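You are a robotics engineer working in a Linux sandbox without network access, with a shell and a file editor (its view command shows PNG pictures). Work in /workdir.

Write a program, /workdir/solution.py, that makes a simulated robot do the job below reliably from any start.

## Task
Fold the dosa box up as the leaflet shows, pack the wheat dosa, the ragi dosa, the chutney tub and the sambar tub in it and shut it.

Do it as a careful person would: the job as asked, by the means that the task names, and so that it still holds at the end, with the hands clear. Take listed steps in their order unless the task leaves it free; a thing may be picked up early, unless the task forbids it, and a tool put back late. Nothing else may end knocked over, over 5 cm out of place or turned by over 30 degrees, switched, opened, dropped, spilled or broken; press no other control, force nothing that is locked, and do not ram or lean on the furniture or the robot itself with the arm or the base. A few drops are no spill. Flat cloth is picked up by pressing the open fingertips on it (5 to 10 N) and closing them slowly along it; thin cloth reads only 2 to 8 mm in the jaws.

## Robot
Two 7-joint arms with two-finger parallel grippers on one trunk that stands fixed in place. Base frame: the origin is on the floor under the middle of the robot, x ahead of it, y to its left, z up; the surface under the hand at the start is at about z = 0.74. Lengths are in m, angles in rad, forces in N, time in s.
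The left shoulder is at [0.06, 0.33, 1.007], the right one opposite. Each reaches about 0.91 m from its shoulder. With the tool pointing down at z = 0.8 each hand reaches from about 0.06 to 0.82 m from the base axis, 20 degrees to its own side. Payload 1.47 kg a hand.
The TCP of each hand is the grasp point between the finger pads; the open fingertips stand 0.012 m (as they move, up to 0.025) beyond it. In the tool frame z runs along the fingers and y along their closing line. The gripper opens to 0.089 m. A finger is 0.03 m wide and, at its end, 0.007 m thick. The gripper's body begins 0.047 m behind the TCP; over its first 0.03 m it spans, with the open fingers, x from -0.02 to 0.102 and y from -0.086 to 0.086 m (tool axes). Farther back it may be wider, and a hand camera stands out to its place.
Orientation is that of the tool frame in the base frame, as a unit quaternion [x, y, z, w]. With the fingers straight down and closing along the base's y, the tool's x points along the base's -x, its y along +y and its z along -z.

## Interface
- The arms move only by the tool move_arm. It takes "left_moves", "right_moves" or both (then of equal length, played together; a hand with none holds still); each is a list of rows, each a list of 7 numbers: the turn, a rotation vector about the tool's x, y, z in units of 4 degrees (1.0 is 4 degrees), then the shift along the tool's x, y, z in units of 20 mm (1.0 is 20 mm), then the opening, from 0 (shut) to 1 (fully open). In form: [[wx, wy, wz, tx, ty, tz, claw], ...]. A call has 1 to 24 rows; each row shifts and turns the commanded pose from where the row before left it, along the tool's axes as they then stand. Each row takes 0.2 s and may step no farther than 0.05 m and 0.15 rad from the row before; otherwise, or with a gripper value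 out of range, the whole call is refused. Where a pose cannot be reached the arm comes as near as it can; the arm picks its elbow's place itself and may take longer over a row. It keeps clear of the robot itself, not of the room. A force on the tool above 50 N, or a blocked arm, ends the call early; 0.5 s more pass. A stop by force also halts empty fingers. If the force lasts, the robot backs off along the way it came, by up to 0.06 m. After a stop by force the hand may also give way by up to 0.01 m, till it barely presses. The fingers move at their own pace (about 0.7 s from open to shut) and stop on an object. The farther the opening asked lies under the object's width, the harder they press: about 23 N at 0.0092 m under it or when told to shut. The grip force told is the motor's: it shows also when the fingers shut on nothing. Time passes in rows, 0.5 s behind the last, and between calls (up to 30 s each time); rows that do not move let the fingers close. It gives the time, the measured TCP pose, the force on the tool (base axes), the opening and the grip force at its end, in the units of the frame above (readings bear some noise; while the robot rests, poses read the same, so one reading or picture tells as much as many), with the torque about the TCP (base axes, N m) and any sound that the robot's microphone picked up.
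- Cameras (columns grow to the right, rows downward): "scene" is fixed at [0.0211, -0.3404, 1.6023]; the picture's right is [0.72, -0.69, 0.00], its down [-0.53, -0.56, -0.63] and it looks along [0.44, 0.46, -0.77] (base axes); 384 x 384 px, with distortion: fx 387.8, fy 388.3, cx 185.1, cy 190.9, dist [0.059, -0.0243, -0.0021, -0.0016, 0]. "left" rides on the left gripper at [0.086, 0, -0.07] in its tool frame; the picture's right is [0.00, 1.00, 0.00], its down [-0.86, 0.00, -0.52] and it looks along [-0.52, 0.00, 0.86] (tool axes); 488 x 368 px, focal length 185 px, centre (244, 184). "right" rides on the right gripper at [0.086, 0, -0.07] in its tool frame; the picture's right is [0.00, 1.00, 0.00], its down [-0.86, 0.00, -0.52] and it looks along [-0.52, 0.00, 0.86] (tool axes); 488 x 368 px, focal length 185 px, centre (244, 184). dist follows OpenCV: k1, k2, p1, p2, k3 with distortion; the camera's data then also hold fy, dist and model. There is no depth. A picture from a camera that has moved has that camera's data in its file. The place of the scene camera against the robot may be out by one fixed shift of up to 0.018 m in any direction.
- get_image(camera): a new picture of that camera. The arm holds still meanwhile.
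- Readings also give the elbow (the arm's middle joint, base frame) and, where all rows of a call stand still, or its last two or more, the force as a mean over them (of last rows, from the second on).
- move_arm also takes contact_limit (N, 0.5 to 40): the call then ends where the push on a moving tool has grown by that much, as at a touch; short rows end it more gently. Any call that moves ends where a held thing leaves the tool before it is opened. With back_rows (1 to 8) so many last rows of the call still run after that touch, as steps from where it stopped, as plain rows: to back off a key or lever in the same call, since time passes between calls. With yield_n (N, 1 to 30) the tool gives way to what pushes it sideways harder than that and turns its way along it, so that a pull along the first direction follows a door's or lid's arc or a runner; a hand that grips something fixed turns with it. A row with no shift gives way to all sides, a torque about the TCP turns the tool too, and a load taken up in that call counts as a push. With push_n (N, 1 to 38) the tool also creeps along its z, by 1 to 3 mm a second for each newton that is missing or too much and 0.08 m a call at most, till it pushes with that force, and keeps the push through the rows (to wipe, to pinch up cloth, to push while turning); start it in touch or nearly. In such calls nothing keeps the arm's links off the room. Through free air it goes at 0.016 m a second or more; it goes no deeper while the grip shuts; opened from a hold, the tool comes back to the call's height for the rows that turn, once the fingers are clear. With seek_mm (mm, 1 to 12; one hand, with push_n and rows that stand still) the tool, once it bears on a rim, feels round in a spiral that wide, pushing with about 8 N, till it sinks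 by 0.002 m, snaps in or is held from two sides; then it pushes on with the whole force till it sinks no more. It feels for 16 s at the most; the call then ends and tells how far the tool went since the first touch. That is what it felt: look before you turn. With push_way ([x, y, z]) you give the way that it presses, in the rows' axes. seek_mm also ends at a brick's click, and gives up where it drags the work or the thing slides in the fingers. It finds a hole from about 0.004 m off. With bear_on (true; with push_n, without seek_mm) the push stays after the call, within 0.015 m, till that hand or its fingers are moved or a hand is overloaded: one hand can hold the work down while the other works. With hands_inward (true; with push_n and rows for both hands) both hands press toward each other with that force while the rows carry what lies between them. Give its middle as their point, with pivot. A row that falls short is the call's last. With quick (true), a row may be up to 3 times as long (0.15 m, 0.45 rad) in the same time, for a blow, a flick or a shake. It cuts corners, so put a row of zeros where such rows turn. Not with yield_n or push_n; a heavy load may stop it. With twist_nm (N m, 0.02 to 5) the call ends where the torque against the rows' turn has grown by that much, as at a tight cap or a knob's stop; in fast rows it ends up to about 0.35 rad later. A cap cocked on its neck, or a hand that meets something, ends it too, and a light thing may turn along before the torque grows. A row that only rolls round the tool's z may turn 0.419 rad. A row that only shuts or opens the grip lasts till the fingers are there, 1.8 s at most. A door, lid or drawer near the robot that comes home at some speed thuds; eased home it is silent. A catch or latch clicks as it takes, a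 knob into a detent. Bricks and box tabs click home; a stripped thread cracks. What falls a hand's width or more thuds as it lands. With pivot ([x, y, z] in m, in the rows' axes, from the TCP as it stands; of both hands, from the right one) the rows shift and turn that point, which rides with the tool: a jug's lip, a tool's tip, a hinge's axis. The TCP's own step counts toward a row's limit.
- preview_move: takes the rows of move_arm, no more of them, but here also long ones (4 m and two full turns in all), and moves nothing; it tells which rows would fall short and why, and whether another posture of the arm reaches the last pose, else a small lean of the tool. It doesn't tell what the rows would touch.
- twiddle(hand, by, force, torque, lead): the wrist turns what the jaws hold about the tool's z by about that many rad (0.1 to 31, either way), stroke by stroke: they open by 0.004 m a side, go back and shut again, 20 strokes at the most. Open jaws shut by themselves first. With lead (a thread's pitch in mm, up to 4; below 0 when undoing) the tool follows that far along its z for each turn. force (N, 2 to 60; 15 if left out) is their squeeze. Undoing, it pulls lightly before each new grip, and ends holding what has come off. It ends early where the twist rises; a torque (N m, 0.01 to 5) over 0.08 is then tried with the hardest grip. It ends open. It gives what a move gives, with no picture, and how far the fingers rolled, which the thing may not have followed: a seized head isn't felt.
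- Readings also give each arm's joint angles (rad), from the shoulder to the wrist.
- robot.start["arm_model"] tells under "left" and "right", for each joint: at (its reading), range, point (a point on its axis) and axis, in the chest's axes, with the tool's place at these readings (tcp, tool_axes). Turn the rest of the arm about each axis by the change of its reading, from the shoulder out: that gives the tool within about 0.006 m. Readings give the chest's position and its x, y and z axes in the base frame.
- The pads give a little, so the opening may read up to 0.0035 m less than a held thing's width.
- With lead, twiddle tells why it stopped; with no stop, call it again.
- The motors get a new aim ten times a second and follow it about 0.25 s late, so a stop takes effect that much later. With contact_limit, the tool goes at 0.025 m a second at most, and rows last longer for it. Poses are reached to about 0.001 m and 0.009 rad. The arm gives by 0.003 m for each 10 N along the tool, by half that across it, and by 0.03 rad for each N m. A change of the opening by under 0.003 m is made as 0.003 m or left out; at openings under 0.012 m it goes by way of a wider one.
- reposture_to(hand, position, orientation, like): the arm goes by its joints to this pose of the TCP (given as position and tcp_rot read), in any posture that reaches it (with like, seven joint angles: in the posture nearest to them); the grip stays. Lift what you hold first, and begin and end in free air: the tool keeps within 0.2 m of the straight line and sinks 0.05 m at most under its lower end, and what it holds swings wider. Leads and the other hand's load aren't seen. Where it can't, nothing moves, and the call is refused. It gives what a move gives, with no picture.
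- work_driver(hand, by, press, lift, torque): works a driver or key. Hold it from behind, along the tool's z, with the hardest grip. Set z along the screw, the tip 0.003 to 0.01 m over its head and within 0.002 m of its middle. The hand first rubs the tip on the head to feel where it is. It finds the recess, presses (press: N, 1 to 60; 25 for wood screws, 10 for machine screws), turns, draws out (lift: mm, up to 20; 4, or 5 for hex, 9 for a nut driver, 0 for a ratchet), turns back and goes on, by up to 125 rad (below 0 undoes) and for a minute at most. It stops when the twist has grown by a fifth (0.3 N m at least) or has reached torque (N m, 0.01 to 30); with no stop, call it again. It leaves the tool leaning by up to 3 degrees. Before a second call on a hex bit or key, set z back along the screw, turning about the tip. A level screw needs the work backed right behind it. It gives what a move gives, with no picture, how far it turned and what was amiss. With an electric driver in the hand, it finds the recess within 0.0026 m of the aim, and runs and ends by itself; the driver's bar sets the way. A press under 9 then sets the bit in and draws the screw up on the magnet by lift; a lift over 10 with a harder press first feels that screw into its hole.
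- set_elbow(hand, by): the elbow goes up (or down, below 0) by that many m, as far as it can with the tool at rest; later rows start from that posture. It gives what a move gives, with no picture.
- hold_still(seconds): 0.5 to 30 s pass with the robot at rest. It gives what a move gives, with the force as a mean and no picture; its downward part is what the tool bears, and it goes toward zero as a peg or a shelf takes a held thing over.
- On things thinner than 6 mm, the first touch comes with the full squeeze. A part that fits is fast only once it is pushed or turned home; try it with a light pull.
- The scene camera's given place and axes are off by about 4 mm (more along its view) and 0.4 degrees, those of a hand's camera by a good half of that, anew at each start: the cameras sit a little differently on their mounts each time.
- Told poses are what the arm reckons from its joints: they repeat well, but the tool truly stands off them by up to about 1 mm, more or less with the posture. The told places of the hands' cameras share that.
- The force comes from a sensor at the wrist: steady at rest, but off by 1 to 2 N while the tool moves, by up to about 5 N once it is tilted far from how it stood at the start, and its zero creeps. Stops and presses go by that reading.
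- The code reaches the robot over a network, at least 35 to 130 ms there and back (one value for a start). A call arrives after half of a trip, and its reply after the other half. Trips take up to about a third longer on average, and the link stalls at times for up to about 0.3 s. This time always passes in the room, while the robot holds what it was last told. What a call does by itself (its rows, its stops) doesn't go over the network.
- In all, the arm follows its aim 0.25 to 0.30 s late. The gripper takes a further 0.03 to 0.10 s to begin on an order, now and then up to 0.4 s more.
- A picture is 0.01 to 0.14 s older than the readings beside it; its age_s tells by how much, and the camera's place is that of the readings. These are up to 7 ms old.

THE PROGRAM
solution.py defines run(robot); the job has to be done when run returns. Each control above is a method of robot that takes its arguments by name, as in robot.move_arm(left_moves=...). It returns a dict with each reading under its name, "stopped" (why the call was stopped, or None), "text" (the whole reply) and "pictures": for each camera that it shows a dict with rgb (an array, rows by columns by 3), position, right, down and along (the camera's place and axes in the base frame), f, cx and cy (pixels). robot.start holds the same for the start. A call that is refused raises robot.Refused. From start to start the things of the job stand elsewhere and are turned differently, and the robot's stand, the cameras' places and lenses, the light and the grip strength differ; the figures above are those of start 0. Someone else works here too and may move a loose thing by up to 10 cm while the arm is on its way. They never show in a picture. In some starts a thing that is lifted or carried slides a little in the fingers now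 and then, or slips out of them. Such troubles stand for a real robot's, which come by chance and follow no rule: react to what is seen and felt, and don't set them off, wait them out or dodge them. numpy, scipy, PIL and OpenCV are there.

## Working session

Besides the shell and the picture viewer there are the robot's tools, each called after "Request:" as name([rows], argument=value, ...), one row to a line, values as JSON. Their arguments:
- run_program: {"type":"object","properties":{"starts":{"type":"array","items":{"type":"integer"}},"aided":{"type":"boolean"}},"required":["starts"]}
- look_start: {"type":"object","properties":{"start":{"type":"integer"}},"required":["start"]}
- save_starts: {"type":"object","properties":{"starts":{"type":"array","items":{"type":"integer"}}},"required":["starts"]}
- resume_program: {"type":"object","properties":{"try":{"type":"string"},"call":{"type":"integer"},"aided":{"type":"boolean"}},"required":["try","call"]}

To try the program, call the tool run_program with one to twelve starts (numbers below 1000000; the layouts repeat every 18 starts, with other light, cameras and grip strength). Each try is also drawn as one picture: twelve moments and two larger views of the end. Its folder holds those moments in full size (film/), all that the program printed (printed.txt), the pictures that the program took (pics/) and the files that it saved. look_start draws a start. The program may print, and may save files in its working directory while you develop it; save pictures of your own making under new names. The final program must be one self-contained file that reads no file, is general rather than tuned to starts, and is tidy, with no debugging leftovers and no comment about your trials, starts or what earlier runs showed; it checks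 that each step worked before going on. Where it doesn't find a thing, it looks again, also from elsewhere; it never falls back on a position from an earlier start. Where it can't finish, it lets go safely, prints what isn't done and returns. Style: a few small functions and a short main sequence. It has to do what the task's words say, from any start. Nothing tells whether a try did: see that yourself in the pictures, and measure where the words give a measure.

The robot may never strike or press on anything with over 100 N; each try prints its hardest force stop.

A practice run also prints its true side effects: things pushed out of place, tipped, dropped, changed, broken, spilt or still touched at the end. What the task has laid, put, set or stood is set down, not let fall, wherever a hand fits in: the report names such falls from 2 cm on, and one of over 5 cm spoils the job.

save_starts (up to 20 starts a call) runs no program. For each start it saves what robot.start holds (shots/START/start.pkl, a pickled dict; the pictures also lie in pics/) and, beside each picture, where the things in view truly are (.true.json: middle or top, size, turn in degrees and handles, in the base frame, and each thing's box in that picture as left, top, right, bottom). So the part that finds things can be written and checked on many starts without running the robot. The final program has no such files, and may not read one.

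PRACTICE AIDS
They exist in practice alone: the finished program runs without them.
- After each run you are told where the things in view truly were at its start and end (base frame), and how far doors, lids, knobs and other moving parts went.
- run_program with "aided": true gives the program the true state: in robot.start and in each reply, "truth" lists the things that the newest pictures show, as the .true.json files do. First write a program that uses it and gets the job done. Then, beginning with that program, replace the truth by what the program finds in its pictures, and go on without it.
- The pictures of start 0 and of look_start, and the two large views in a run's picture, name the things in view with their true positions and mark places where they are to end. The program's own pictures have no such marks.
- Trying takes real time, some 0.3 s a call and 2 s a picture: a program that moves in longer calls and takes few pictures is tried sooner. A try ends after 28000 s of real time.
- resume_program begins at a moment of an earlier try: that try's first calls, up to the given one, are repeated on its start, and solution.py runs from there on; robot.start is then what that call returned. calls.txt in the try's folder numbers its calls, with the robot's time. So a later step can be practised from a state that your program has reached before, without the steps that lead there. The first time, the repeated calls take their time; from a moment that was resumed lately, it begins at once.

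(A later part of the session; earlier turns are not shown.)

```bash
cd /workdir && ls dev runs | head -120 && wc -l dev/*.py
```

```text
dev:
geo.py
kin.py
model.py
mont.py
motion.py
prim.py
start0.py
t1.py
t10.py
t11.py
t12.py
t13.py
t14.py
t15.py
t16.py
t17.py
t18.py
t19.py
t2.py
t20.py
t21.py
t22.py
t23.py
t24.py
t3.py
t4.py
t5.py
t6.py
t7.py
t8.py
t9.py
trav.py

runs:
002_start0
003_start0
004_start0
005_start0
006_start0
007_start0
008_start0
009_start0
010_start0
011_start0
012_start0
013_start0
014_start0
015_start0
016_start0
017_start0
018_start0
019_start0
020_start0
021_start0
022_start0
023_start0
024_start0
025_start0
026_start0
027_start0
028_start0
029_start0
030_start0
031_start0
032_start0
033_start0
034_start0
035_start0
036_start0
   27 dev/geo.py
   55 dev/kin.py
   44 dev/model.py
   10 dev/mont.py
  136 dev/motion.py
  337 dev/prim.py
    3 dev/start0.py
   22 dev/t1.py
   27 dev/t10.py
   10 dev/t11.py
   19 dev/t12.py
   30 dev/t13.py
   15 dev/t14.py
   13 dev/t15.py
   18 dev/t16.py
   30 dev/t17.py
   10 dev/t18.py
   26 dev/t19.py
   24 dev/t2.py
   30 dev/t20.py
   15 dev/t21.py
   31 dev/t22.py
   24 dev/t23.py
   21 dev/t24.py
   42 dev/t3.py
   34 dev/t4.py
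   48 dev/t5.py
   22 dev/t6.py
   28 dev/t7.py
   18 dev/t8.py
   17 dev/t9.py
  139 dev/trav.py
 1325 total
```

```bash
cd /workdir && cat dev/motion.py dev/prim.py
```

```text
import re
import time
import numpy as np
import cv2
from scipy.spatial.transform import Rotation as Rot

SIDES = ("left", "right")
np.set_printoptions(suppress=True)
FULL = 0.089
TABLE = 0.74


def unit(v):
    v = np.asarray(v, float)
    return v / np.linalg.norm(v)


def rot(axis, deg):
    return Rot.from_rotvec(unit(axis) * np.radians(deg)).as_matrix()


X, Y, Z = np.eye(3)
DOWN = np.diag([-1.0, 1.0, -1.0])


def tip(w):
    y = 0.035465 - (0.0887 - w) / 2
    return 0.012 + np.sqrt(0.055 ** 2 - y * y) - 0.042039


STD = ("time", "left_", "right_", "chest", "stops so far", "taken", "left joints allow", "right joints allow")


class Arms:
    def __init__(self, robot):
        self.robot = robot
        self.last = robot.start
        self.cmd = {}
        self.n = 0
        for s in SIDES:
            self.cmd[s] = [*self.pose(s), self.last[s + "_grip_width"]]

    def pose(self, s):
        return (np.array(self.last[s + "_position"], float),
                Rot.from_quat(self.last[s + "_tcp_rot"]).as_matrix())

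    def force(self, s):
        return np.array(self.last[s + "_ft_force"])

    def sync(self, *sides):
        for s in sides or SIDES:
            self.cmd[s][:2] = self.pose(s)

    def call(self, name, **kw):
        self.last = {**self.last, **getattr(self.robot, name)(**kw)}
        self.n += 1
        odd = [l for l in self.last["text"].split("\n") if not l.startswith(STD) and "as much as was asked" not in l]
        if odd and name != "get_image":
            print("   #%d" % self.n, " | ".join(odd)[:400])
        return self.last

    def move(self, left=None, right=None, step=0.04, turn=0.14, carrying=False, **kw):
        paths = {s: p for s, p in zip(SIDES, (left, right)) if p}
        cur = {s: list(self.cmd[s]) for s in paths}
        dense = {s: [] for s in paths}
        for k in range(max(len(p) for p in paths.values())):
            goal = {}
            n = 1
            for s, p in paths.items():
                w = p[min(k, len(p) - 1)]
                goal[s] = [cur[s][i] if i >= len(w) or w[i] is None else w[i] for i in range(3)]
                goal[s][0] = np.array(goal[s][0], float)
                ang = Rot.from_matrix(cur[s][1].T @ goal[s][1]).magnitude()
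                n = max(n, int(np.ceil(max(np.linalg.norm(goal[s][0] - cur[s][0]) / step, ang / turn) - 1e-6)))
            for s in paths:
                rv = Rot.from_matrix(cur[s][1].T @ goal[s][1]).as_rotvec()
                for i in range(1, n + 1):
                    t = i / n
                    dense[s].append([cur[s][0] + t * (goal[s][0] - cur[s][0]),
                                     cur[s][1] @ Rot.from_rotvec(rv * t).as_matrix(),
                                     cur[s][2] + t * (goal[s][2] - cur[s][2])])
                cur[s] = goal[s]
        total = len(next(iter(dense.values())))
        a = 0
        while a < total:
            args = {}
            for s in paths:
                p, r, _ = self.cmd[s]
                rows = []
                for q, t, g in dense[s][a:a + 24]:
                    rows.append([*map(float, np.degrees(Rot.from_matrix(r.T @ t).as_rotvec()) / 4),
                                 *map(float, r.T @ (q - p) / 0.02), float(np.clip(g / FULL, 0, 1))])
                    p, r = q, t
                args[s + "_moves"] = rows
                self.cmd[s] = [p, r, g]
            self.call("move_arm", **args, **kw)
            why = self.last["stopped"] or ("short" if "short" in self.last["text"] else None)
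            if not why:
                a += 24
                continue
            self.sync(*paths)
            if carrying or "left the tool" not in why:
                return why
            a += max(int(re.search(r"row (\d+)", why).group(1)) - 1, 0)
            rest = {s: [tuple(x) for x in dense[s][a:]] for s in paths}
            return self.move(**rest, step=step * 1.01, turn=turn * 1.01, **kw)
        return None

    def go(self, s, *way, **kw):
        return self.move(**{s: list(way)}, **kw)

    def look(self, cam):
        return self.call("get_image", camera=cam)["pictures"][cam]

    def rep(self, s, tag=""):
        p, r = self.pose(s)
        print("#%d" % self.n, tag, s[0], "p", np.round(p, 4), "err", np.round((p - self.cmd[s][0]) * 1000, 1),
              np.round(np.degrees(Rot.from_matrix(self.cmd[s][1].T @ r).as_rotvec()), 1), "F", self.force(s),
              "w", self.last[s + "_grip_width"], self.last[s + "_gripper_force"])

    def truth(self, cam="scene", show=True):
        if cam:
            self.look(cam)
        t = self.last["truth"]
        t = t["things"] if isinstance(t, dict) else t
        T = {x["name"].replace("dosa box ", ""): x for x in t}
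        if show:
            b = T.get("dosa box")
            print("   truth", (b["centre"], b["yaw"], b["tilt"]) if b else None,
                  " ".join("%s=%.0f" % ("".join(w[0] for w in k.split()), v["now"]) for k, v in sorted(T.items()) if "now" in v and abs(v["now"]) > 1))
        return T


def lowest(R, w):
    pts = [(x, s * (w / 2 + t), tip(w)) for x in (-0.015, 0.015) for s in (-1, 1) for t in (0, 0.005)]
    return min((R @ p)[2] for p in pts)


SHOULDER = {"left": np.array([0.06, 0.33, 1.007]), "right": np.array([0.06, -0.33, 1.007])}
OTHER = {"left": "right", "right": "left"}
SIGN = {"left": 1, "right": -1}


def heading(deg):
    return np.array([np.cos(np.radians(deg)), np.sin(np.radians(deg)), 0.0])


def attitude(camera, lean_to=0.0, lean=0.0):
    """Fingers down, camera side toward heading `camera`, wrist leaning toward heading `lean_to`."""
    return rot(heading(lean_to + 90), lean) @ rot(Z, camera + 180) @ DOWN


def split(R):
    """Heading of the camera side and the lean (rotation vector) of an attitude."""
    axis = np.cross(Z, -R[:, 2])
    lean = axis / max(np.linalg.norm(axis), 1e-9) * np.arccos(np.clip(-R[2, 2], -1, 1))
    x = Rot.from_rotvec(-lean).apply(R[:, 0])
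    return np.degrees(np.arctan2(x[1], x[0])), lean


def swing(A, s, p, R):
    """Waypoints from the commanded pose to (p, R) that turn the wrist the way its range allows."""
    p0, R0, _ = A.cmd[s]
    (h0, l0), (h1, l1) = split(R0), split(R)
    back = lambda q: np.degrees(np.arctan2(*(SHOULDER[s] - q)[1::-1]))
    j7 = np.degrees(A.last[s + "_joint angles"][6]) * SIGN[s] + 180
    rel0 = j7 + (h0 - back(p0) - j7 + 180) % 360 - 180
    rel1 = (h1 - back(p)) % 360
    total = rel1 - rel0 + (back(p) - back(p0) + 180) % 360 - 180
    return [(p0 + t * (p - p0), Rot.from_rotvec(l0 + t * (l1 - l0)).as_matrix() @ attitude(h0 + t * total))
            for t in (1 / 3, 2 / 3, 1)]


class Box:
    def __init__(self, centre, yaw):
        self.o = np.array([centre[0], centre[1], TABLE + 0.0003])
        self.yaw = yaw
        self.R = rot(Z, yaw)

    def at(self, u, v, z):
        return self.o + self.R @ [u, v, z]

    def of(self, p):
        return self.R.T @ (p - self.o)

    def att(self, camera, lean_to=0.0, lean=0.0):
        return self.R @ attitude(camera, lean_to, lean)


def true_box(A, cam='scene'):
    b = A.truth(cam)['dosa box']
    return Box(b['centre'], b['yaw'] + 90)


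def travel(A, z=0.86, **goals):
    ways = {}
    for s, (p, R, w) in goals.items():
        p0 = A.cmd[s][0]
        ways[s] = [(np.r_[p0[:2], max(p0[2], z)],)]
    A.move(**ways)
    for s, (p, R, w) in goals.items():
        ways[s] = [(*x, w) for x in swing(A, s, np.r_[p[:2], max(p[2], z)], R)] + [(p, R, w)]
    r = A.move(**ways)
    A.sync(*goals)
    return r


def hold_pose(box, u, v, camera, lean_to, lean, w=0.05):
    R = box.att(camera, lean_to, lean)
    p = box.at(u, v, 0) - R @ [0, 0, tip(w)]
    p[2] = box.o[2] + 0.003 - lowest(R, w) + 0.002
    return p, R, w


def bear(A, s, force=30):
    """Press the card onto the table and keep pressing."""
    p, R, _ = A.cmd[s]
    flat = np.array([1, 1, 0])
    way = unit(-Z + 0.12 * unit((SHOULDER[s] - p) * flat) - 0.3 * R[:, 2] * flat)
    A.go(s, (), (), push_n=force, bear_on=True, push_way=list(R.T @ way))
    print('   bear', s, A.force(s))


def unbear(A, s, dz=0.06):
    A.sync(s)
    p = A.cmd[s][0] + dz * Z
    A.go(s, (p,))
    A.sync(s)


FORK = 0.03


FLIP = [False]


def fork(box, hinge, out, r, z, lean=0.0, w=FORK):
    """Pose with the fingers' narrow side facing a crease, its lower edge r outside of it and z over the table."""
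    R = box.att(out + 180 * FLIP[0], out, lean)
    return box.at(*hinge, z) + box.R @ heading(out) * r - R @ [0.015 if FLIP[0] else -0.015, 0, tip(w)], R, w


def frep(A, s, box, tag):
    p, R = A.pose(s)
    w = A.last[s + '_grip_width']
    print('#%d' % A.n, tag, s[0], np.round(box.of(p + R @ [0, 0, tip(w)]) * 1000, 1), np.round(box.R.T @ A.force(s), 1), 'w %.1f' % (w * 1000),
          'other', np.round(box.R.T @ A.force(OTHER[s]), 1), (A.last['stopped'] or '')[:90])


def seat(A, s, box, hinge, out, r):
    """Touch the table r outside of a crease; gives the height error of the fingertip."""
    A.sync(s)
    A.go(s, fork(box, hinge, out, r, -0.004), step=0.001, contact_limit=3)
    dz = (A.pose(s)[0] - fork(box, hinge, out, r, 0)[0])[2]
    A.sync(s); print('dz %.1f' % (dz * 1000))
    return dz


def ride(A, s, box, hinge, out, length, force, angles):
    """Press on a panel's edge and carry it up along its arc; gives how far outside of its place the edge was felt."""
    e = box.R @ heading(out)
    for _ in range(4):
        A.go(s, *[()] * 4, push_n=force, push_way=[1 if FLIP[0] else -1, 0, 0]); frep(A, s, box, 'edge')
        if A.force(s) @ e > 0.8 * force:
            break
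    felt = (A.pose(s)[0] - fork(box, hinge, out, length, 0)[0]) @ e
    p0 = A.cmd[s][0]
    radial = lambda a: e * np.cos(np.radians(a)) + Z * np.sin(np.radians(a))
    for a, b in zip(angles, angles[1:]):
        way = [(p0 + length * (radial(t) - radial(angles[0])),) for t in a + (b - a) * np.linspace(0, 1, 3 + int(np.radians(b - a) * length / 0.004))[1:] ** 1.3]
        A.go(s, *way, push_n=force, push_way=[1 if FLIP[0] else -1, 0, 0]); frep(A, s, box, 'arc %d' % b)
        assert A.force(s) @ e > 1.5
    A.sync(s)
    return felt


def lift(A, s, box, hinge, out, length, force):
    """Raise a flat panel by its edge to some 50 degrees; gives the crease's place as felt."""
    dz = seat(A, s, box, hinge, out, length + 0.009)
    F = lambda r, z: fork(box, hinge, out, length + r, z + dz)
    A.go(s, F(0.009, 0.0002), F(0.002, 0.0002))
    hinge = hinge + ride(A, s, box, hinge, out, length, force, (0, 28)) * heading(out)[:2]
    A.go(s, F(0.011, length * 0.45), step=0.015); A.sync(s); frep(A, s, box, 'off')
    A.go(s, F(0.009, length * 0.2), F(0.009, 0.001), F(0.003, 0.001), step=0.015); frep(A, s, box, 'low')
    return hinge + ride(A, s, box, hinge, out, length, force * 0.85, (6, 25, 35, 45, 52)) * heading(out)[:2]


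def arc(box, hinge, out, radius, deg):
    """Fork pose that holds a panel at this angle."""
    a = np.radians(deg)
    return fork(box, hinge, out, radius * np.cos(a) + 0.0015 * np.sin(a), 0.0015 + radius * np.sin(a) - 0.0015 * np.cos(a))


def fold_side(A, box, s):
    g, h = SIGN[s], OTHER[s]
    hinge, out, L = np.array([0, g * 0.1015]), g * 90, 0.0485
    travel(A, 0.87, **{h: hold_pose(box, 0, -g * 0.04, -out, -out, 10), s: fork(box, hinge, out, L + 0.009, 0.005)})
    bear(A, h)
    hinge = lift(A, s, box, hinge, out, L, 13)
    way = [fork(box, hinge, out, 0.022, 0.036)] + [arc(box, hinge, out, 0.039, a) for a in (90, 115, 135, 151)]
    A.go(s, *way, step=0.006)
    A.call('hold_still', seconds=6); frep(A, s, box, 'held'); A.truth(s)
    A.go(s, *way[::-1], fork(box, hinge, out, 0.025, 0.08), step=0.02)
    A.sync(s)


def fold_ears(A, box, s):
    g = SIGN[s]
    for end in (-1, 1):
        R = box.att(g * 90, 90 - 90 * end, 6)
        def F(deg, z=0.010):
            c, n = np.cos(np.radians(deg)), np.sin(np.radians(deg))
            u = 0.0833 + 0.036 * c + 0.0015 * n + 0.0065 * np.tanh(n / 0.25)
            v = 0.1022 - 0.036 * n + 0.0015 * c + 0.015 * np.tanh(c / 0.25)
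            return box.at(end * u, g * v, z) - R[:, 2] * tip(0), R, 0
        travel(A, 0.85, **{s: F(-40)})
        A.go(s, *[F(a) for a in (-15, 10, 35, 60, 75, 90, 105, 120, 133, 145)], step=0.01)
        A.call('hold_still', seconds=4); frep(A, s, box, 'ear'); A.truth(s)
        A.go(s, F(120), F(105), F(90), F(75), F(65), F(60, 0.07), step=0.02)
    F = lambda r, z: fork(box, (0, g * 0.1015), g * 90, r, z, w=0)
    A.go(s, F(0.025, 0.07), F(0.025, 0.035), F(0.012, 0.035))
    A.go(s, F(0.0, 0.035), step=0.003, contact_limit=3); frep(A, s, box, 'side')
    A.go(s, F(0.02, 0.035), F(0.02, 0.08)); A.truth(s)


BACK = 0.0055


class Jaws:
    """Poses of a hand whose jaws close across a crease: r runs outward from the crease, z up from the table."""

    def __init__(self, box, hinge, out, camera):
        self.box, self.hinge, self.out, self.camera = box, np.array(hinge, float), out, camera
        self.e = box.R @ heading(out)
        self.dz = 0.0

    def pose(self, r, z, w, tilt, inner, back=False):
        R = self.box.att(self.camera, self.out, tilt)
        y = np.sign(self.e @ R[:, 1]) * (-1 if inner else 1) * (w / 2 + BACK * back)
        return self.box.at(*self.hinge, z + self.dz) + r * self.e - R @ [0, y, tip(w)], R, w

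    def on(self, pivot, radius, deg, w, tilt, inner):
        """A fingertip on the outer face of a panel that stands at this angle about the pivot (r, z)."""
        a = np.radians(deg)
        r, z = pivot + radius * np.array([np.cos(a), np.sin(a)]) + 0.0015 * np.array([np.sin(a), -np.cos(a)])
        return self.pose(r, z, w, tilt, inner, back=(deg < 180 - tilt) == inner)


def jrep(A, s, J, tag):
    p, R = A.pose(s)
    w = A.last[s + '_grip_width']
    pts = sorted(([(q - J.box.at(*J.hinge, 0)) @ J.e, q[2] - J.box.o[2]] for q in (p + R @ [0, k * w / 2, tip(w)] for k in (-1, 1))), reverse=True)
    f = A.force(s)
    print('#%d' % A.n, tag, 'out', np.round(np.array(pts[0]) * 1000, 1), 'in', np.round(np.array(pts[1]) * 1000, 1), 'F r,z %.1f %.1f' % (f @ J.e, f[2]),
          'grip', A.last[s + '_gripper_force'], 'other', np.round(J.box.R.T @ A.force(OTHER[s]), 1))


def slide(A, s, box, goal, g, u=0.0):
    """Pinch the side wall g and slide the box to the goal."""
    P = lambda b, z, w: (b.at(u, g * 0.1015, z) + tip(0) * Z, b.att(g * 90 - 90), w)
    travel(A, 0.87, **{s: P(box, 0.02, 0.035)})
    A.go(s, (None, None, 0.0015)); A.rep(s, 'pinch')
    A.go(s, P(goal, 0.02, 0.0015), (), step=0.015); A.rep(s, 'moved')
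    A.go(s, (None, None, 0.03))
    A.go(s, P(goal, 0.09, 0.03))


class Fork:
    """Poses of a hand whose fingers' narrow sides face a crease: r runs outward from it, z up from the table."""

    def __init__(self, box, hinge, out, inward, w):
        self.box, self.w, self.side = box, w, 1 if inward else -1
        self.o, self.e = box.at(*hinge, 0), box.R @ heading(out)
        self.t = np.cross(Z, self.e)
        self.R = box.att(out + 180 * inward)

    def pose(self, r, z, finger=0, roll=0.0, yaw=0.0):
        R = rot(Z, yaw) @ rot(self.e, roll) @ self.R
        across = finger * (self.w / 2 + 0.0025)
        corner = [0.015 * self.side, across * np.sign(self.t @ self.R[:, 1]), tip(self.w)]
        return self.o + r * self.e + across * self.t + z * Z - R @ corner, R, self.w

    def arc(self, radius, deg):
        a = np.radians(deg)
        return self.pose(radius * np.cos(a) + 0.0015 * np.sin(a), 0.0015 + radius * np.sin(a) - 0.0015 * np.cos(a))


def walk(A, s, F, L, force, k, rise=0.010, debug=None):
    """Raise a flat panel by its edge to some 50 degrees."""
    roll, yaw = k * np.degrees(rise / (F.w + 0.005)), k * np.degrees(0.0035 / (F.w + 0.005))
    push = dict(push_n=force, push_way=[F.side, 0, 0])
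    def rep(tag):
        frep(A, s, F.box, tag)
        if debug: A.truth(debug)
    A.go(s, F.pose(L + 0.009, -0.004, k, 0, yaw), step=0.001, contact_limit=3)
    F.o = F.o + Z * (A.pose(s)[0] - F.pose(L + 0.009, 0, k, 0, yaw)[0])[2]
    A.sync(s)
    A.go(s, F.pose(L + 0.009, 0.0002, k, 0, yaw), F.pose(L + 0.002, 0.0002, k, 0, yaw))
    for _ in range(5):
        A.go(s, *[()] * 3, **push); rep('edge')
        if A.force(s) @ F.e > 0.75 * force:
            break
    felt = (A.pose(s)[0] - F.pose(L, 0, k, 0, yaw)[0]) @ F.e
    r = lambda z: 0.002 + np.sqrt(L * L - z * z)
    A.go(s, *[F.pose(r(rise * t), 0.0002 + 1.06 * rise * t, k, roll * t, yaw) for t in (0.05, 0.15, 0.3, 0.5, 0.75, 1)], **push); rep('rolled')
    A.go(s, *[F.pose(r(rise), 0.0002 + 1.06 * rise, k, roll, yaw * t) for t in (0.5, 0)],
         *[F.pose(r(rise), 0.0008, -k, roll, -yaw * t) for t in (0.3, 0.6, 1)], **push); rep('passed')
    zs = np.linspace(rise, L * np.sin(np.radians(48)), 8 + int(L / 0.015))[1:]
    A.go(s, *[F.pose(r(z), z - rise + 0.0008, -k, roll * max(0, 1 - (i + 1) / 3), -yaw * np.clip(2 - (i + 1) / 3, 0, 1)) for i, z in enumerate(zs)], **push); rep('ridden')
    A.sync(s)
    F.o = F.o + felt * F.e


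PARK = {"left": np.array([0.38, 0.36, 0.90]), "right": np.array([0.42, -0.22, 0.90])}


def reach(A, z=0.87, **goals):
    """Bring hands to their poses over the top; a wrist that has far to turn does so at its parking place."""
    A.move(**{s: [(np.r_[A.cmd[s][0][:2], max(A.cmd[s][0][2], z)],)] for s in goals})
    far = {s: g for s, g in goals.items() if Rot.from_matrix(A.cmd[s][1].T @ g[1]).magnitude() > 0.8}
    if far:
        A.move(**{s: swing(A, s, PARK[s], attitude(split(A.cmd[s][1])[0]))[-1:] for s in far}, step=0.049)
        A.move(**{s: [(PARK[s], R, g[2]) for _, R in swing(A, s, PARK[s], attitude(split(g[1])[0]))] for s, g in far.items()}, turn=0.4)
    why = A.move(**{s: [(np.r_[p[:2], max(p[2], z)], R, w), (p, R, w)] for s, (p, R, w) in goals.items()}, step=0.045)
    A.sync(*goals)
    assert not why, why


def crease(A, s, h, box, hold, hinge, out, L, inward, force, peak, k=1):
    F = Fork(box, hinge, out, inward, 0.05)
    reach(A, **{h: hold, s: F.pose(L + 0.009, 0.005, k, 0, 3.6 * k)})
    print(A.last[s + '_joint angles'], A.last[h + '_joint angles'])
    bear(A, h)
    walk(A, s, F, L, force, k); A.truth(s)
    way = [F.arc(L - 0.009, a) for a in np.linspace(65, peak, 6)]
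    A.go(s, *way, step=0.006)
    A.call('hold_still', seconds=6); frep(A, s, box, 'held'); A.truth(s)
    A.go(s, *way[::-1], F.pose(0.025, 0.08), step=0.02)
    A.sync(s)
    unbear(A, h)
    A.truth(s)


def bear(A, s, force=33, against=np.zeros(3)):
    """Press the card onto the table and keep pressing, with this sideways force on it."""
    p, R, _ = A.cmd[s]
    flat = np.array([1, 1, 0])
    way = unit(-Z + 0.6 * unit((SHOULDER[s] - p) * flat) - 0.3 * R[:, 2] * flat)
    A.go(s, (), (), push_n=-force * way[2], bear_on=True, push_way=list(R.T @ way))
    print('   bear', s, A.force(s))
    A.sync(s)
    for _ in range(3):
        miss = (A.force(s) + against) * flat
        if np.linalg.norm(miss) < 2:
            break
        A.go(s, (A.cmd[s][0] + miss * 0.0006,), (), push_n=force, bear_on=True, push_way=list(R.T @ -Z))
        print('   bear', s, A.force(s))


def crease(A, s, h, box, hold, hinge, out, L, inward, force, peak, k=1, placed=False):
    F = Fork(box, hinge, out, inward, 0.05)
    if not placed:
        reach(A, **{h: hold, s: F.pose(L + 0.009, 0.005, k, 0, 3.6 * k)})
    print(A.last[s + '_joint angles'], A.last[h + '_joint angles'])
    bear(A, h, 33, 4 * F.e)
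    walk(A, s, F, L, force, k, rise=0.005); A.truth(s)
    way = [F.arc(L - 0.009, a) for a in np.linspace(65, peak, 6)]
    A.go(s, *way, step=0.006)
    A.call('hold_still', seconds=6); frep(A, s, box, 'held'); A.truth(s)
    A.go(s, *way[::-1], F.pose(0.025, 0.08), step=0.02)
    A.sync(s)
    unbear(A, h)
    A.truth(s)
```

```bash
cd /workdir && cat dev/kin.py dev/trav.py dev/model.py dev/geo.py
```

```text
from scipy.optimize import least_squares


class Chain:
    """One arm's geometry, for choosing postures and checking ways."""

    def __init__(self, start, side):
        m = start["arm_model"][side]
        axes, origin = np.array(start["chest axes"]).T, np.array(start["chest position"])
        self.at, self.range = np.array(m["at"]), np.array(m["range"])
        self.points = np.array(m["point"] + [m["tcp"]]) @ axes.T + origin
        self.axes = np.array(m["axis"]) @ axes.T
        self.axes /= np.linalg.norm(self.axes, axis=1)[:, None]
        self.tool = axes @ np.array(m["tool_axes"]).T
        self.shoulder = self.points[0]

    def forward(self, q):
        """The joints' places with the TCP as the last, and the tool's axes."""
        turns = Rot.from_rotvec(self.axes * (q - self.at)[:, None]).as_matrix()
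        R, points = np.eye(3), [self.shoulder]
        for turn, link in zip(turns, np.diff(self.points, axis=0)):
            R = R @ turn
            points.append(points[-1] + R @ link)
        return np.array(points), R @ self.tool

    def posture(self, p, R):
        """Joint angles for a pose with the elbow on top, or None."""
        def miss(q):
            points, tool = self.forward(q)
            return np.r_[(points[-1] - p) * 100, Rot.from_matrix(tool.T @ R).as_rotvec() * 30, q[2] * 0.1, q[4] * 0.02]
        d, hand = p - self.shoulder, np.sign(self.axes[0, 2])
        bearing = np.arctan2(d[1], d[0])
        roll = (bearing - np.arctan2(R[1, 0], R[0, 0]) + np.pi) % (2 * np.pi) - np.pi
        seed = np.array([hand * bearing, 0.3, 0, 1.8, 0, 1.2, hand * np.clip(roll, -2.7, 2.7)])
        fit = least_squares(miss, seed, bounds=(self.range[:, 0] + 0.12, self.range[:, 1] - 0.12), ftol=1e-4, max_nfev=60)
        return fit.x if np.linalg.norm(fit.fun[:6]) < 0.1 else None


def lid_point(t1, t2, a, b):
    d = lambda t: np.array([np.cos(np.radians(t)), np.sin(np.radians(t))])
    return np.array([0.0865, 0.0015]) + 0.048 * d(t1) + a * d(t1 + t2) + b * d(t1 + t2 + 90)


CH = {}


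def jump(A, s, p, R):
    if s not in CH:
        CH[s] = Chain({**pickled_start(), }, s)
    q = CH[s].posture(p, R)
    t = A.last['time']
    A.call('reposture_to', hand=s, position=list(map(float, p)), orientation=list(map(float, Rot.from_matrix(R).as_quat())), like=list(map(float, q)))
    A.sync(s)
    print('jump', s, np.round(q, 2), A.last[s + '_joint angles'], 'dt %.1f' % (A.last['time'] - t), np.round((A.pose(s)[0] - p) * 1000, 1))


HAND = np.array([(0, 0, 0, 0.035), (0, 0.035, -0.06, 0.04), (0, -0.035, -0.06, 0.04), (0, 0, -0.115, 0.06),
                 (0.08, 0, -0.08, 0.04), (0.045, 0, -0.13, 0.035)])
PARK = {"left": np.array([0.36, 0.40, 0.95]), "right": np.array([0.42, -0.25, 0.95])}


def balls(chain, q):
    """Spheres (x, y, z, radius) that cover an arm and its hand."""
    points, R = chain.forward(q)
    links = [np.linspace(np.r_[points[a], r], np.r_[points[b], r], n) for a, b, r, n in
             ((0, 3, 0.065, 4), (3, 4, 0.055, 6), (4, 6, 0.055, 3))]
    wrist = np.r_[points[6] - 0.07 * R[:, 2], 0.05]
    return np.vstack([np.c_[HAND[:, :3] @ R.T + points[-1], HAND[:, 3]], wrist, *links])


def gap(a, b):
    return (np.linalg.norm(a[:, None, :3] - b[:, :3], axis=2) - a[:, 3:] - b[:, 3]).min()


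def way_gap(chain, qs, things):
    """The least room along joint-linear moves; the ends themselves count as free."""
    ends = min(gap(balls(chain, qs[0]), things), gap(balls(chain, qs[-1]), things), 0.03)
    return min(gap(balls(chain, q), things) for a, b in zip(qs, qs[1:])
               for q in np.linspace(a, b, 3 + int(np.abs(b - a).max() / 0.12))) - ends


def route(A, s, q0, q1, things):
    """Postures that lead from q0 to q1 past these spheres, or None."""
    C = A.chain[s]
    ways = [[q1]]
    for up in (0, 0.1):
        park = C.posture(PARK[s] + up * Z, attitude(0))
        a, b = np.r_[park[:6], q0[6]], np.r_[park[:6], q1[6]]
        ways += [[a, q1], [b, q1], [a, b, q1]]
    return next((w for w in ways if way_gap(C, [q0] + w, things) > -0.008), None)


def reach(A, z=0.86, **goals):
    """Bring hands to their poses over the top."""
    A.move(**{s: [(np.r_[A.cmd[s][0][:2], max(A.cmd[s][0][2], z)], None, g[2])] for s, g in goals.items()}, step=0.045)
    over = {s: (np.r_[p[:2], max(p[2], z)], R) for s, (p, R, _) in goals.items()}
    goal = {s: A.chain[s].posture(*over[s]) for s in goals}
    orders = [list(goal.items()), list(goal.items())[::-1]]
    for s in goals:
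        park = A.chain[s].posture(PARK[s], attitude(0))
        park[6] = A.last[s + "_joint angles"][6]
        orders.append([(s, park)] + sorted(goal.items(), key=lambda x: x[0] == s))
    for order in orders:
        now, steps = {s: np.array(A.last[s + "_joint angles"]) for s in SIDES}, []
        for s, q in order:
            things = np.vstack([balls(A.chain[OTHER[s]], now[OTHER[s]]), A.things])
            way = route(A, s, now[s], q, things)
            if way is None or (q is not order[-1][1] and gap(balls(A.chain[s], q), things) < 0):
                break
            steps += [(s, x) for x in way]
            now[s] = q
        else:
            break
    else:
        raise RuntimeError("no free way")
    for s, q in steps:
        points, R = A.chain[s].forward(q)
        A.call("reposture_to", hand=s, position=points[-1].tolist(), orientation=Rot.from_matrix(R).as_quat().tolist(), like=q.tolist())
    print('   reach', ''.join(s[0] for s, _ in steps), 't=%.0f' % A.last['time'])
    A.sync(*goals)
    why = A.move(**{s: [g] for s, g in goals.items()}, step=0.03)
    assert not why, why


def setup(robot):
    A = Arms(robot)
    A.chain = {s: Chain(robot.start, s) for s in SIDES}
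    A.things = np.array([(x, y, z, 0.05) for x, y in ((0.66, 0.5), (0.66, 0.58), (0.66, 0.66)) for z in (0.8, 0.88, 0.96)])
    return A


def parked(s, w=0.0):
    return PARK[s], attitude(0), w


def bear(A, s, force=33, against=np.zeros(3)):
    """Press the card onto the table and keep pressing, with this sideways force on it."""
    p, R, _ = A.cmd[s]
    flat = np.array([1, 1, 0])
    way = unit(-Z + 0.6 * unit((SHOULDER[s] - p) * flat) - 0.3 * R[:, 2] * flat)
    A.go(s, *[()] * 6, push_n=-force * way[2], bear_on=True, push_way=list(R.T @ way))
    print('   bear', s, A.force(s))
    for _ in range(3):
        miss = (A.force(s) + against) * flat
        if np.linalg.norm(miss) < 2.5:
            break
        A.go(s, (A.cmd[s][0] + miss * 0.0005,), (), (), push_n=force, bear_on=True, push_way=list(R.T @ -Z))
        print('   bear', s, A.force(s))


def crease(A, s, h, box, hold, hinge, out, L, inward, force, peak, wait, k=1):
    F = Fork(box, hinge, out, inward, 0.05)
    if hold:
        reach(A, **{h: hold, s: F.pose(L + 0.009, 0.005, k, 0, 3.6 * k)})
        bear(A, h, 33, 4 * F.e)
    else:
        reach(A, **{s: F.pose(L + 0.009, 0.005, k, 0, 3.6 * k)})
    walk(A, s, F, L, force, k, rise=0.005)
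    way = [F.arc(L - 0.009, a) for a in np.linspace(65, peak, 2 + int((peak - 65) / 22))]
    A.go(s, *way, step=0.008)
    if wait:
        A.call('hold_still', seconds=wait)
    A.go(s, *way[::-1], F.pose(0.04, 0.05), F.pose(0.04, 0.08), step=0.02)
    A.sync(s)
    A.truth(s)


def slide(A, s, box, goal, g, u=0.0):
    """Pinch the side wall g and slide the box to the goal."""
    P = lambda b, z, w: (b.at(u, g * 0.1015, z) + tip(0) * Z, b.att(g * 90 - 90), w)
    reach(A, **{s: P(box, 0.02, 0.035), OTHER[s]: parked(OTHER[s])})
    A.go(s, (None, None, 0.0015))
    A.go(s, P(goal, 0.02, 0.0015), (), step=0.015)
    A.go(s, (None, None, 0.03))
    A.go(s, P(goal, 0.09, 0.03))


def raise_lid(A, box, s='right'):
    h, g = OTHER[s], SIGN[s]
    def P(t1, w, dv=0.0):
        u, z = lid_point(t1, 0, 0.055, 0.025)
        R = box.att(180, 180, 40 * t1 / 90)
        return box.at(u, g * (0.0965 + dv), z) - R[:, 2] * (tip(0) - 0.012), R, w
    reach(A, **{s: P(0, 0.06, 0.012), h: hold_pose(box, 0, -g * 0.025, -g * 90, -g * 90, 15, 0)})
    bear(A, h, 25)
    A.go(s, P(0, 0.03, 0.004), P(0, 0.0015), step=0.004); A.rep(s, 'pinch')
    A.go(s, *[P(t, 0.0015) for t in (15, 30, 45, 60, 75, 90)], step=0.008); frep(A, s, box, 'up'); A.truth(h)
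    A.call('hold_still', seconds=5)
    A.go(s, *[P(t, 0.0015) for t in (75, 62, 55)], (), step=0.008); frep(A, s, box, 'back'); A.truth(h)
    A.go(s, P(55, 0.06, 0.015))
    A.go(s, (A.cmd[s][0] - A.cmd[s][1][:, 2] * 0.07,))
    unbear(A, h)
    A.truth(s)
import numpy as np, cv2, sys
from scipy.spatial.transform import Rotation as Rot
sys.path.insert(0,'/workdir/dev')
from geo import *
# name: parent, hinge point (u,v), outward (u,v), polygon in flat coordinates
def rect(u0,u1,v0,v1): return [(u0,v0),(u1,v0),(u1,v1),(u0,v1)]
P={}
P['base']=(None,(0,0),(1,0),rect(-.0865,.0865,-.1015,.1015))
for g,n in ((1,'l'),(-1,'r')):
    P[n+'s']=('base',(0,g*.1015),(0,g),rect(-.0835,.083,g*.1015,g*.150))
    P[n+'fe']=(n+'s',(-.0835,0),(-1,0),[(-.0835,g*.105),(-.1425,g*.105),(-.1425,g*.138),(-.1225,g*.148),(-.0835,g*.148)])
    P[n+'be']=(n+'s',(.083,0),(1,0),[(.083,g*.105),(.138,g*.105),(.138,g*.138),(.118,g*.148),(.083,g*.148)])
    P[n+'lw']=('l',(0,g*.0965),(0,g),[(.14,g*.0965),(.18,g*.136),(.275,g*.136),(.295,g*.0965)])
P['fw']=('base',(-.0865,0),(-1,0),rect(-.0865,-.1345,-.1015,.1015))
P['wt']=('fw',(-.1345,0),(-1,0),rect(-.1345,-.1415,-.0985,.0985))
P['iw']=('wt',(-.1415,0),(-1,0),[(-.1415,-.0985),(-.188,-.0985),(-.188,-.073),(-.191,-.073),(-.191,-.04),(-.188,-.04),(-.188,.04),(-.191,.04),(-.191,.073),(-.188,.073),(-.188,.0985),(-.1415,.0985)])
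P['bw']=('base',(.0865,0),(1,0),rect(.0865,.1345,-.1015,.1015))
P['l']=('bw',(.1345,0),(1,0),rect(.1345,.297,-.0965,.0965))
P['lf']=('l',(.297,0),(1,0),[(.297,-.09),(.337,-.08),(.337,.08),(.297,.09)])
def tf(name,ang):
    if name is None: return np.eye(4)
    par,h,o,_=P[name]
    a=np.radians(ang.get(name,0)); ax=np.cross([*o,0],[0,0,1.])
    R=Rot.from_rotvec(ax*a).as_matrix(); h=np.array([*h,.0015]); T=np.eye(4); T[:3,:3]=R; T[:3,3]=h-R@h
    return tf(par,ang)@T
def polys(centre,yaw,ang,z0=.7403,face=.0015):
    R=Rot.from_euler('z',yaw,degrees=True).as_matrix(); o=np.array([centre[0],centre[1],z0])
    out={}
    for n in P:
        T=tf(n,ang); q=np.array([[*p,face,1] for p in P[n][3]])@T.T
        out[n]=q[:,:3]@R.T+o
    return out
def overlay(f,centre,yaw,ang,k=2):
    c=load(f); im=cv2.resize(c['bgr'],None,fx=k,fy=k,interpolation=cv2.INTER_CUBIC)
    for n,q in polys(centre,yaw,ang).items():
        for a,b in zip(q,np.roll(q,-1,0)):
            s=a+np.linspace(0,1,12)[:,None]*(b-a)
            s=s[(s-c['position'])@np.array(c['along'])>.02]
            if len(s)>1: cv2.polylines(im,[((project(c,s)+.5)*k-.5).round().astype(np.int32)],False,(0,0,255),1)
    return im
def parse(line):
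    import re
    m=re.search(r'\(\[([^\]]*)\], ([-\d.]+)',line)
    return [float(x) for x in m.group(1).split(',')],float(m.group(2))+90,{k:float(v) for k,v in re.findall(r'(\w+)=([-\d]+)',line)}
import numpy as np, cv2, json, pickle
def project(cam,P):
    P=np.atleast_2d(P)-np.array(cam['position'])
    x=P@np.array(cam['right']);y=P@np.array(cam['down']);z=P@np.array(cam['along'])
    x=x/z;y=y/z
    if 'dist' in cam:
        k1,k2,p1,p2,k3=cam['dist'];r=x*x+y*y;g=1+k1*r+k2*r*r+k3*r**3
        x,y=x*g+2*p1*x*y+p2*(r+2*x*x),y*g+p1*(r+2*y*y)+2*p2*x*y
    return np.c_[cam['f']*x+cam['cx'],cam.get('fy',cam['f'])*y+cam['cy']]
def ray(cam,uv):
    uv=np.atleast_2d(np.array(uv,float))
    K=np.array([[cam['f'],0,cam['cx']],[0,cam.get('fy',cam['f']),cam['cy']],[0,0,1]])
    n=cv2.undistortPoints(uv[:,None],K,np.array(cam.get('dist',np.zeros(5)),float))[:,0]
    return n[:,:1]*np.array(cam['right'])+n[:,1:]*np.array(cam['down'])+np.array(cam['along'])
def back(cam,uv,z):
    d=ray(cam,uv);p=np.array(cam['position'])
    return p+d*((z-p[2])/d[:,2:])
def load(path):
    c=json.load(open(path.replace('.png','.json')));c['bgr']=cv2.imread(path);return c
def ortho(cam,org,yaw,xr,yr,res,z):
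    xs=np.arange(xr[0],xr[1],res);ys=np.arange(yr[1],yr[0],-res)
    X,Y=np.meshgrid(xs,ys);c,s=np.cos(yaw),np.sin(yaw)
    P=np.c_[org[0]+c*X.ravel()-s*Y.ravel(),org[1]+s*X.ravel()+c*Y.ravel(),np.full(X.size,z)]
    uv=project(cam,P).astype(np.float32)
    bad=((P-np.array(cam['position']))@np.array(cam['along']))<0.01
    uv[bad]=-10
    return cv2.remap(cam['bgr'],uv[:,0].reshape(X.shape),uv[:,1].reshape(X.shape),cv2.INTER_CUBIC)
```

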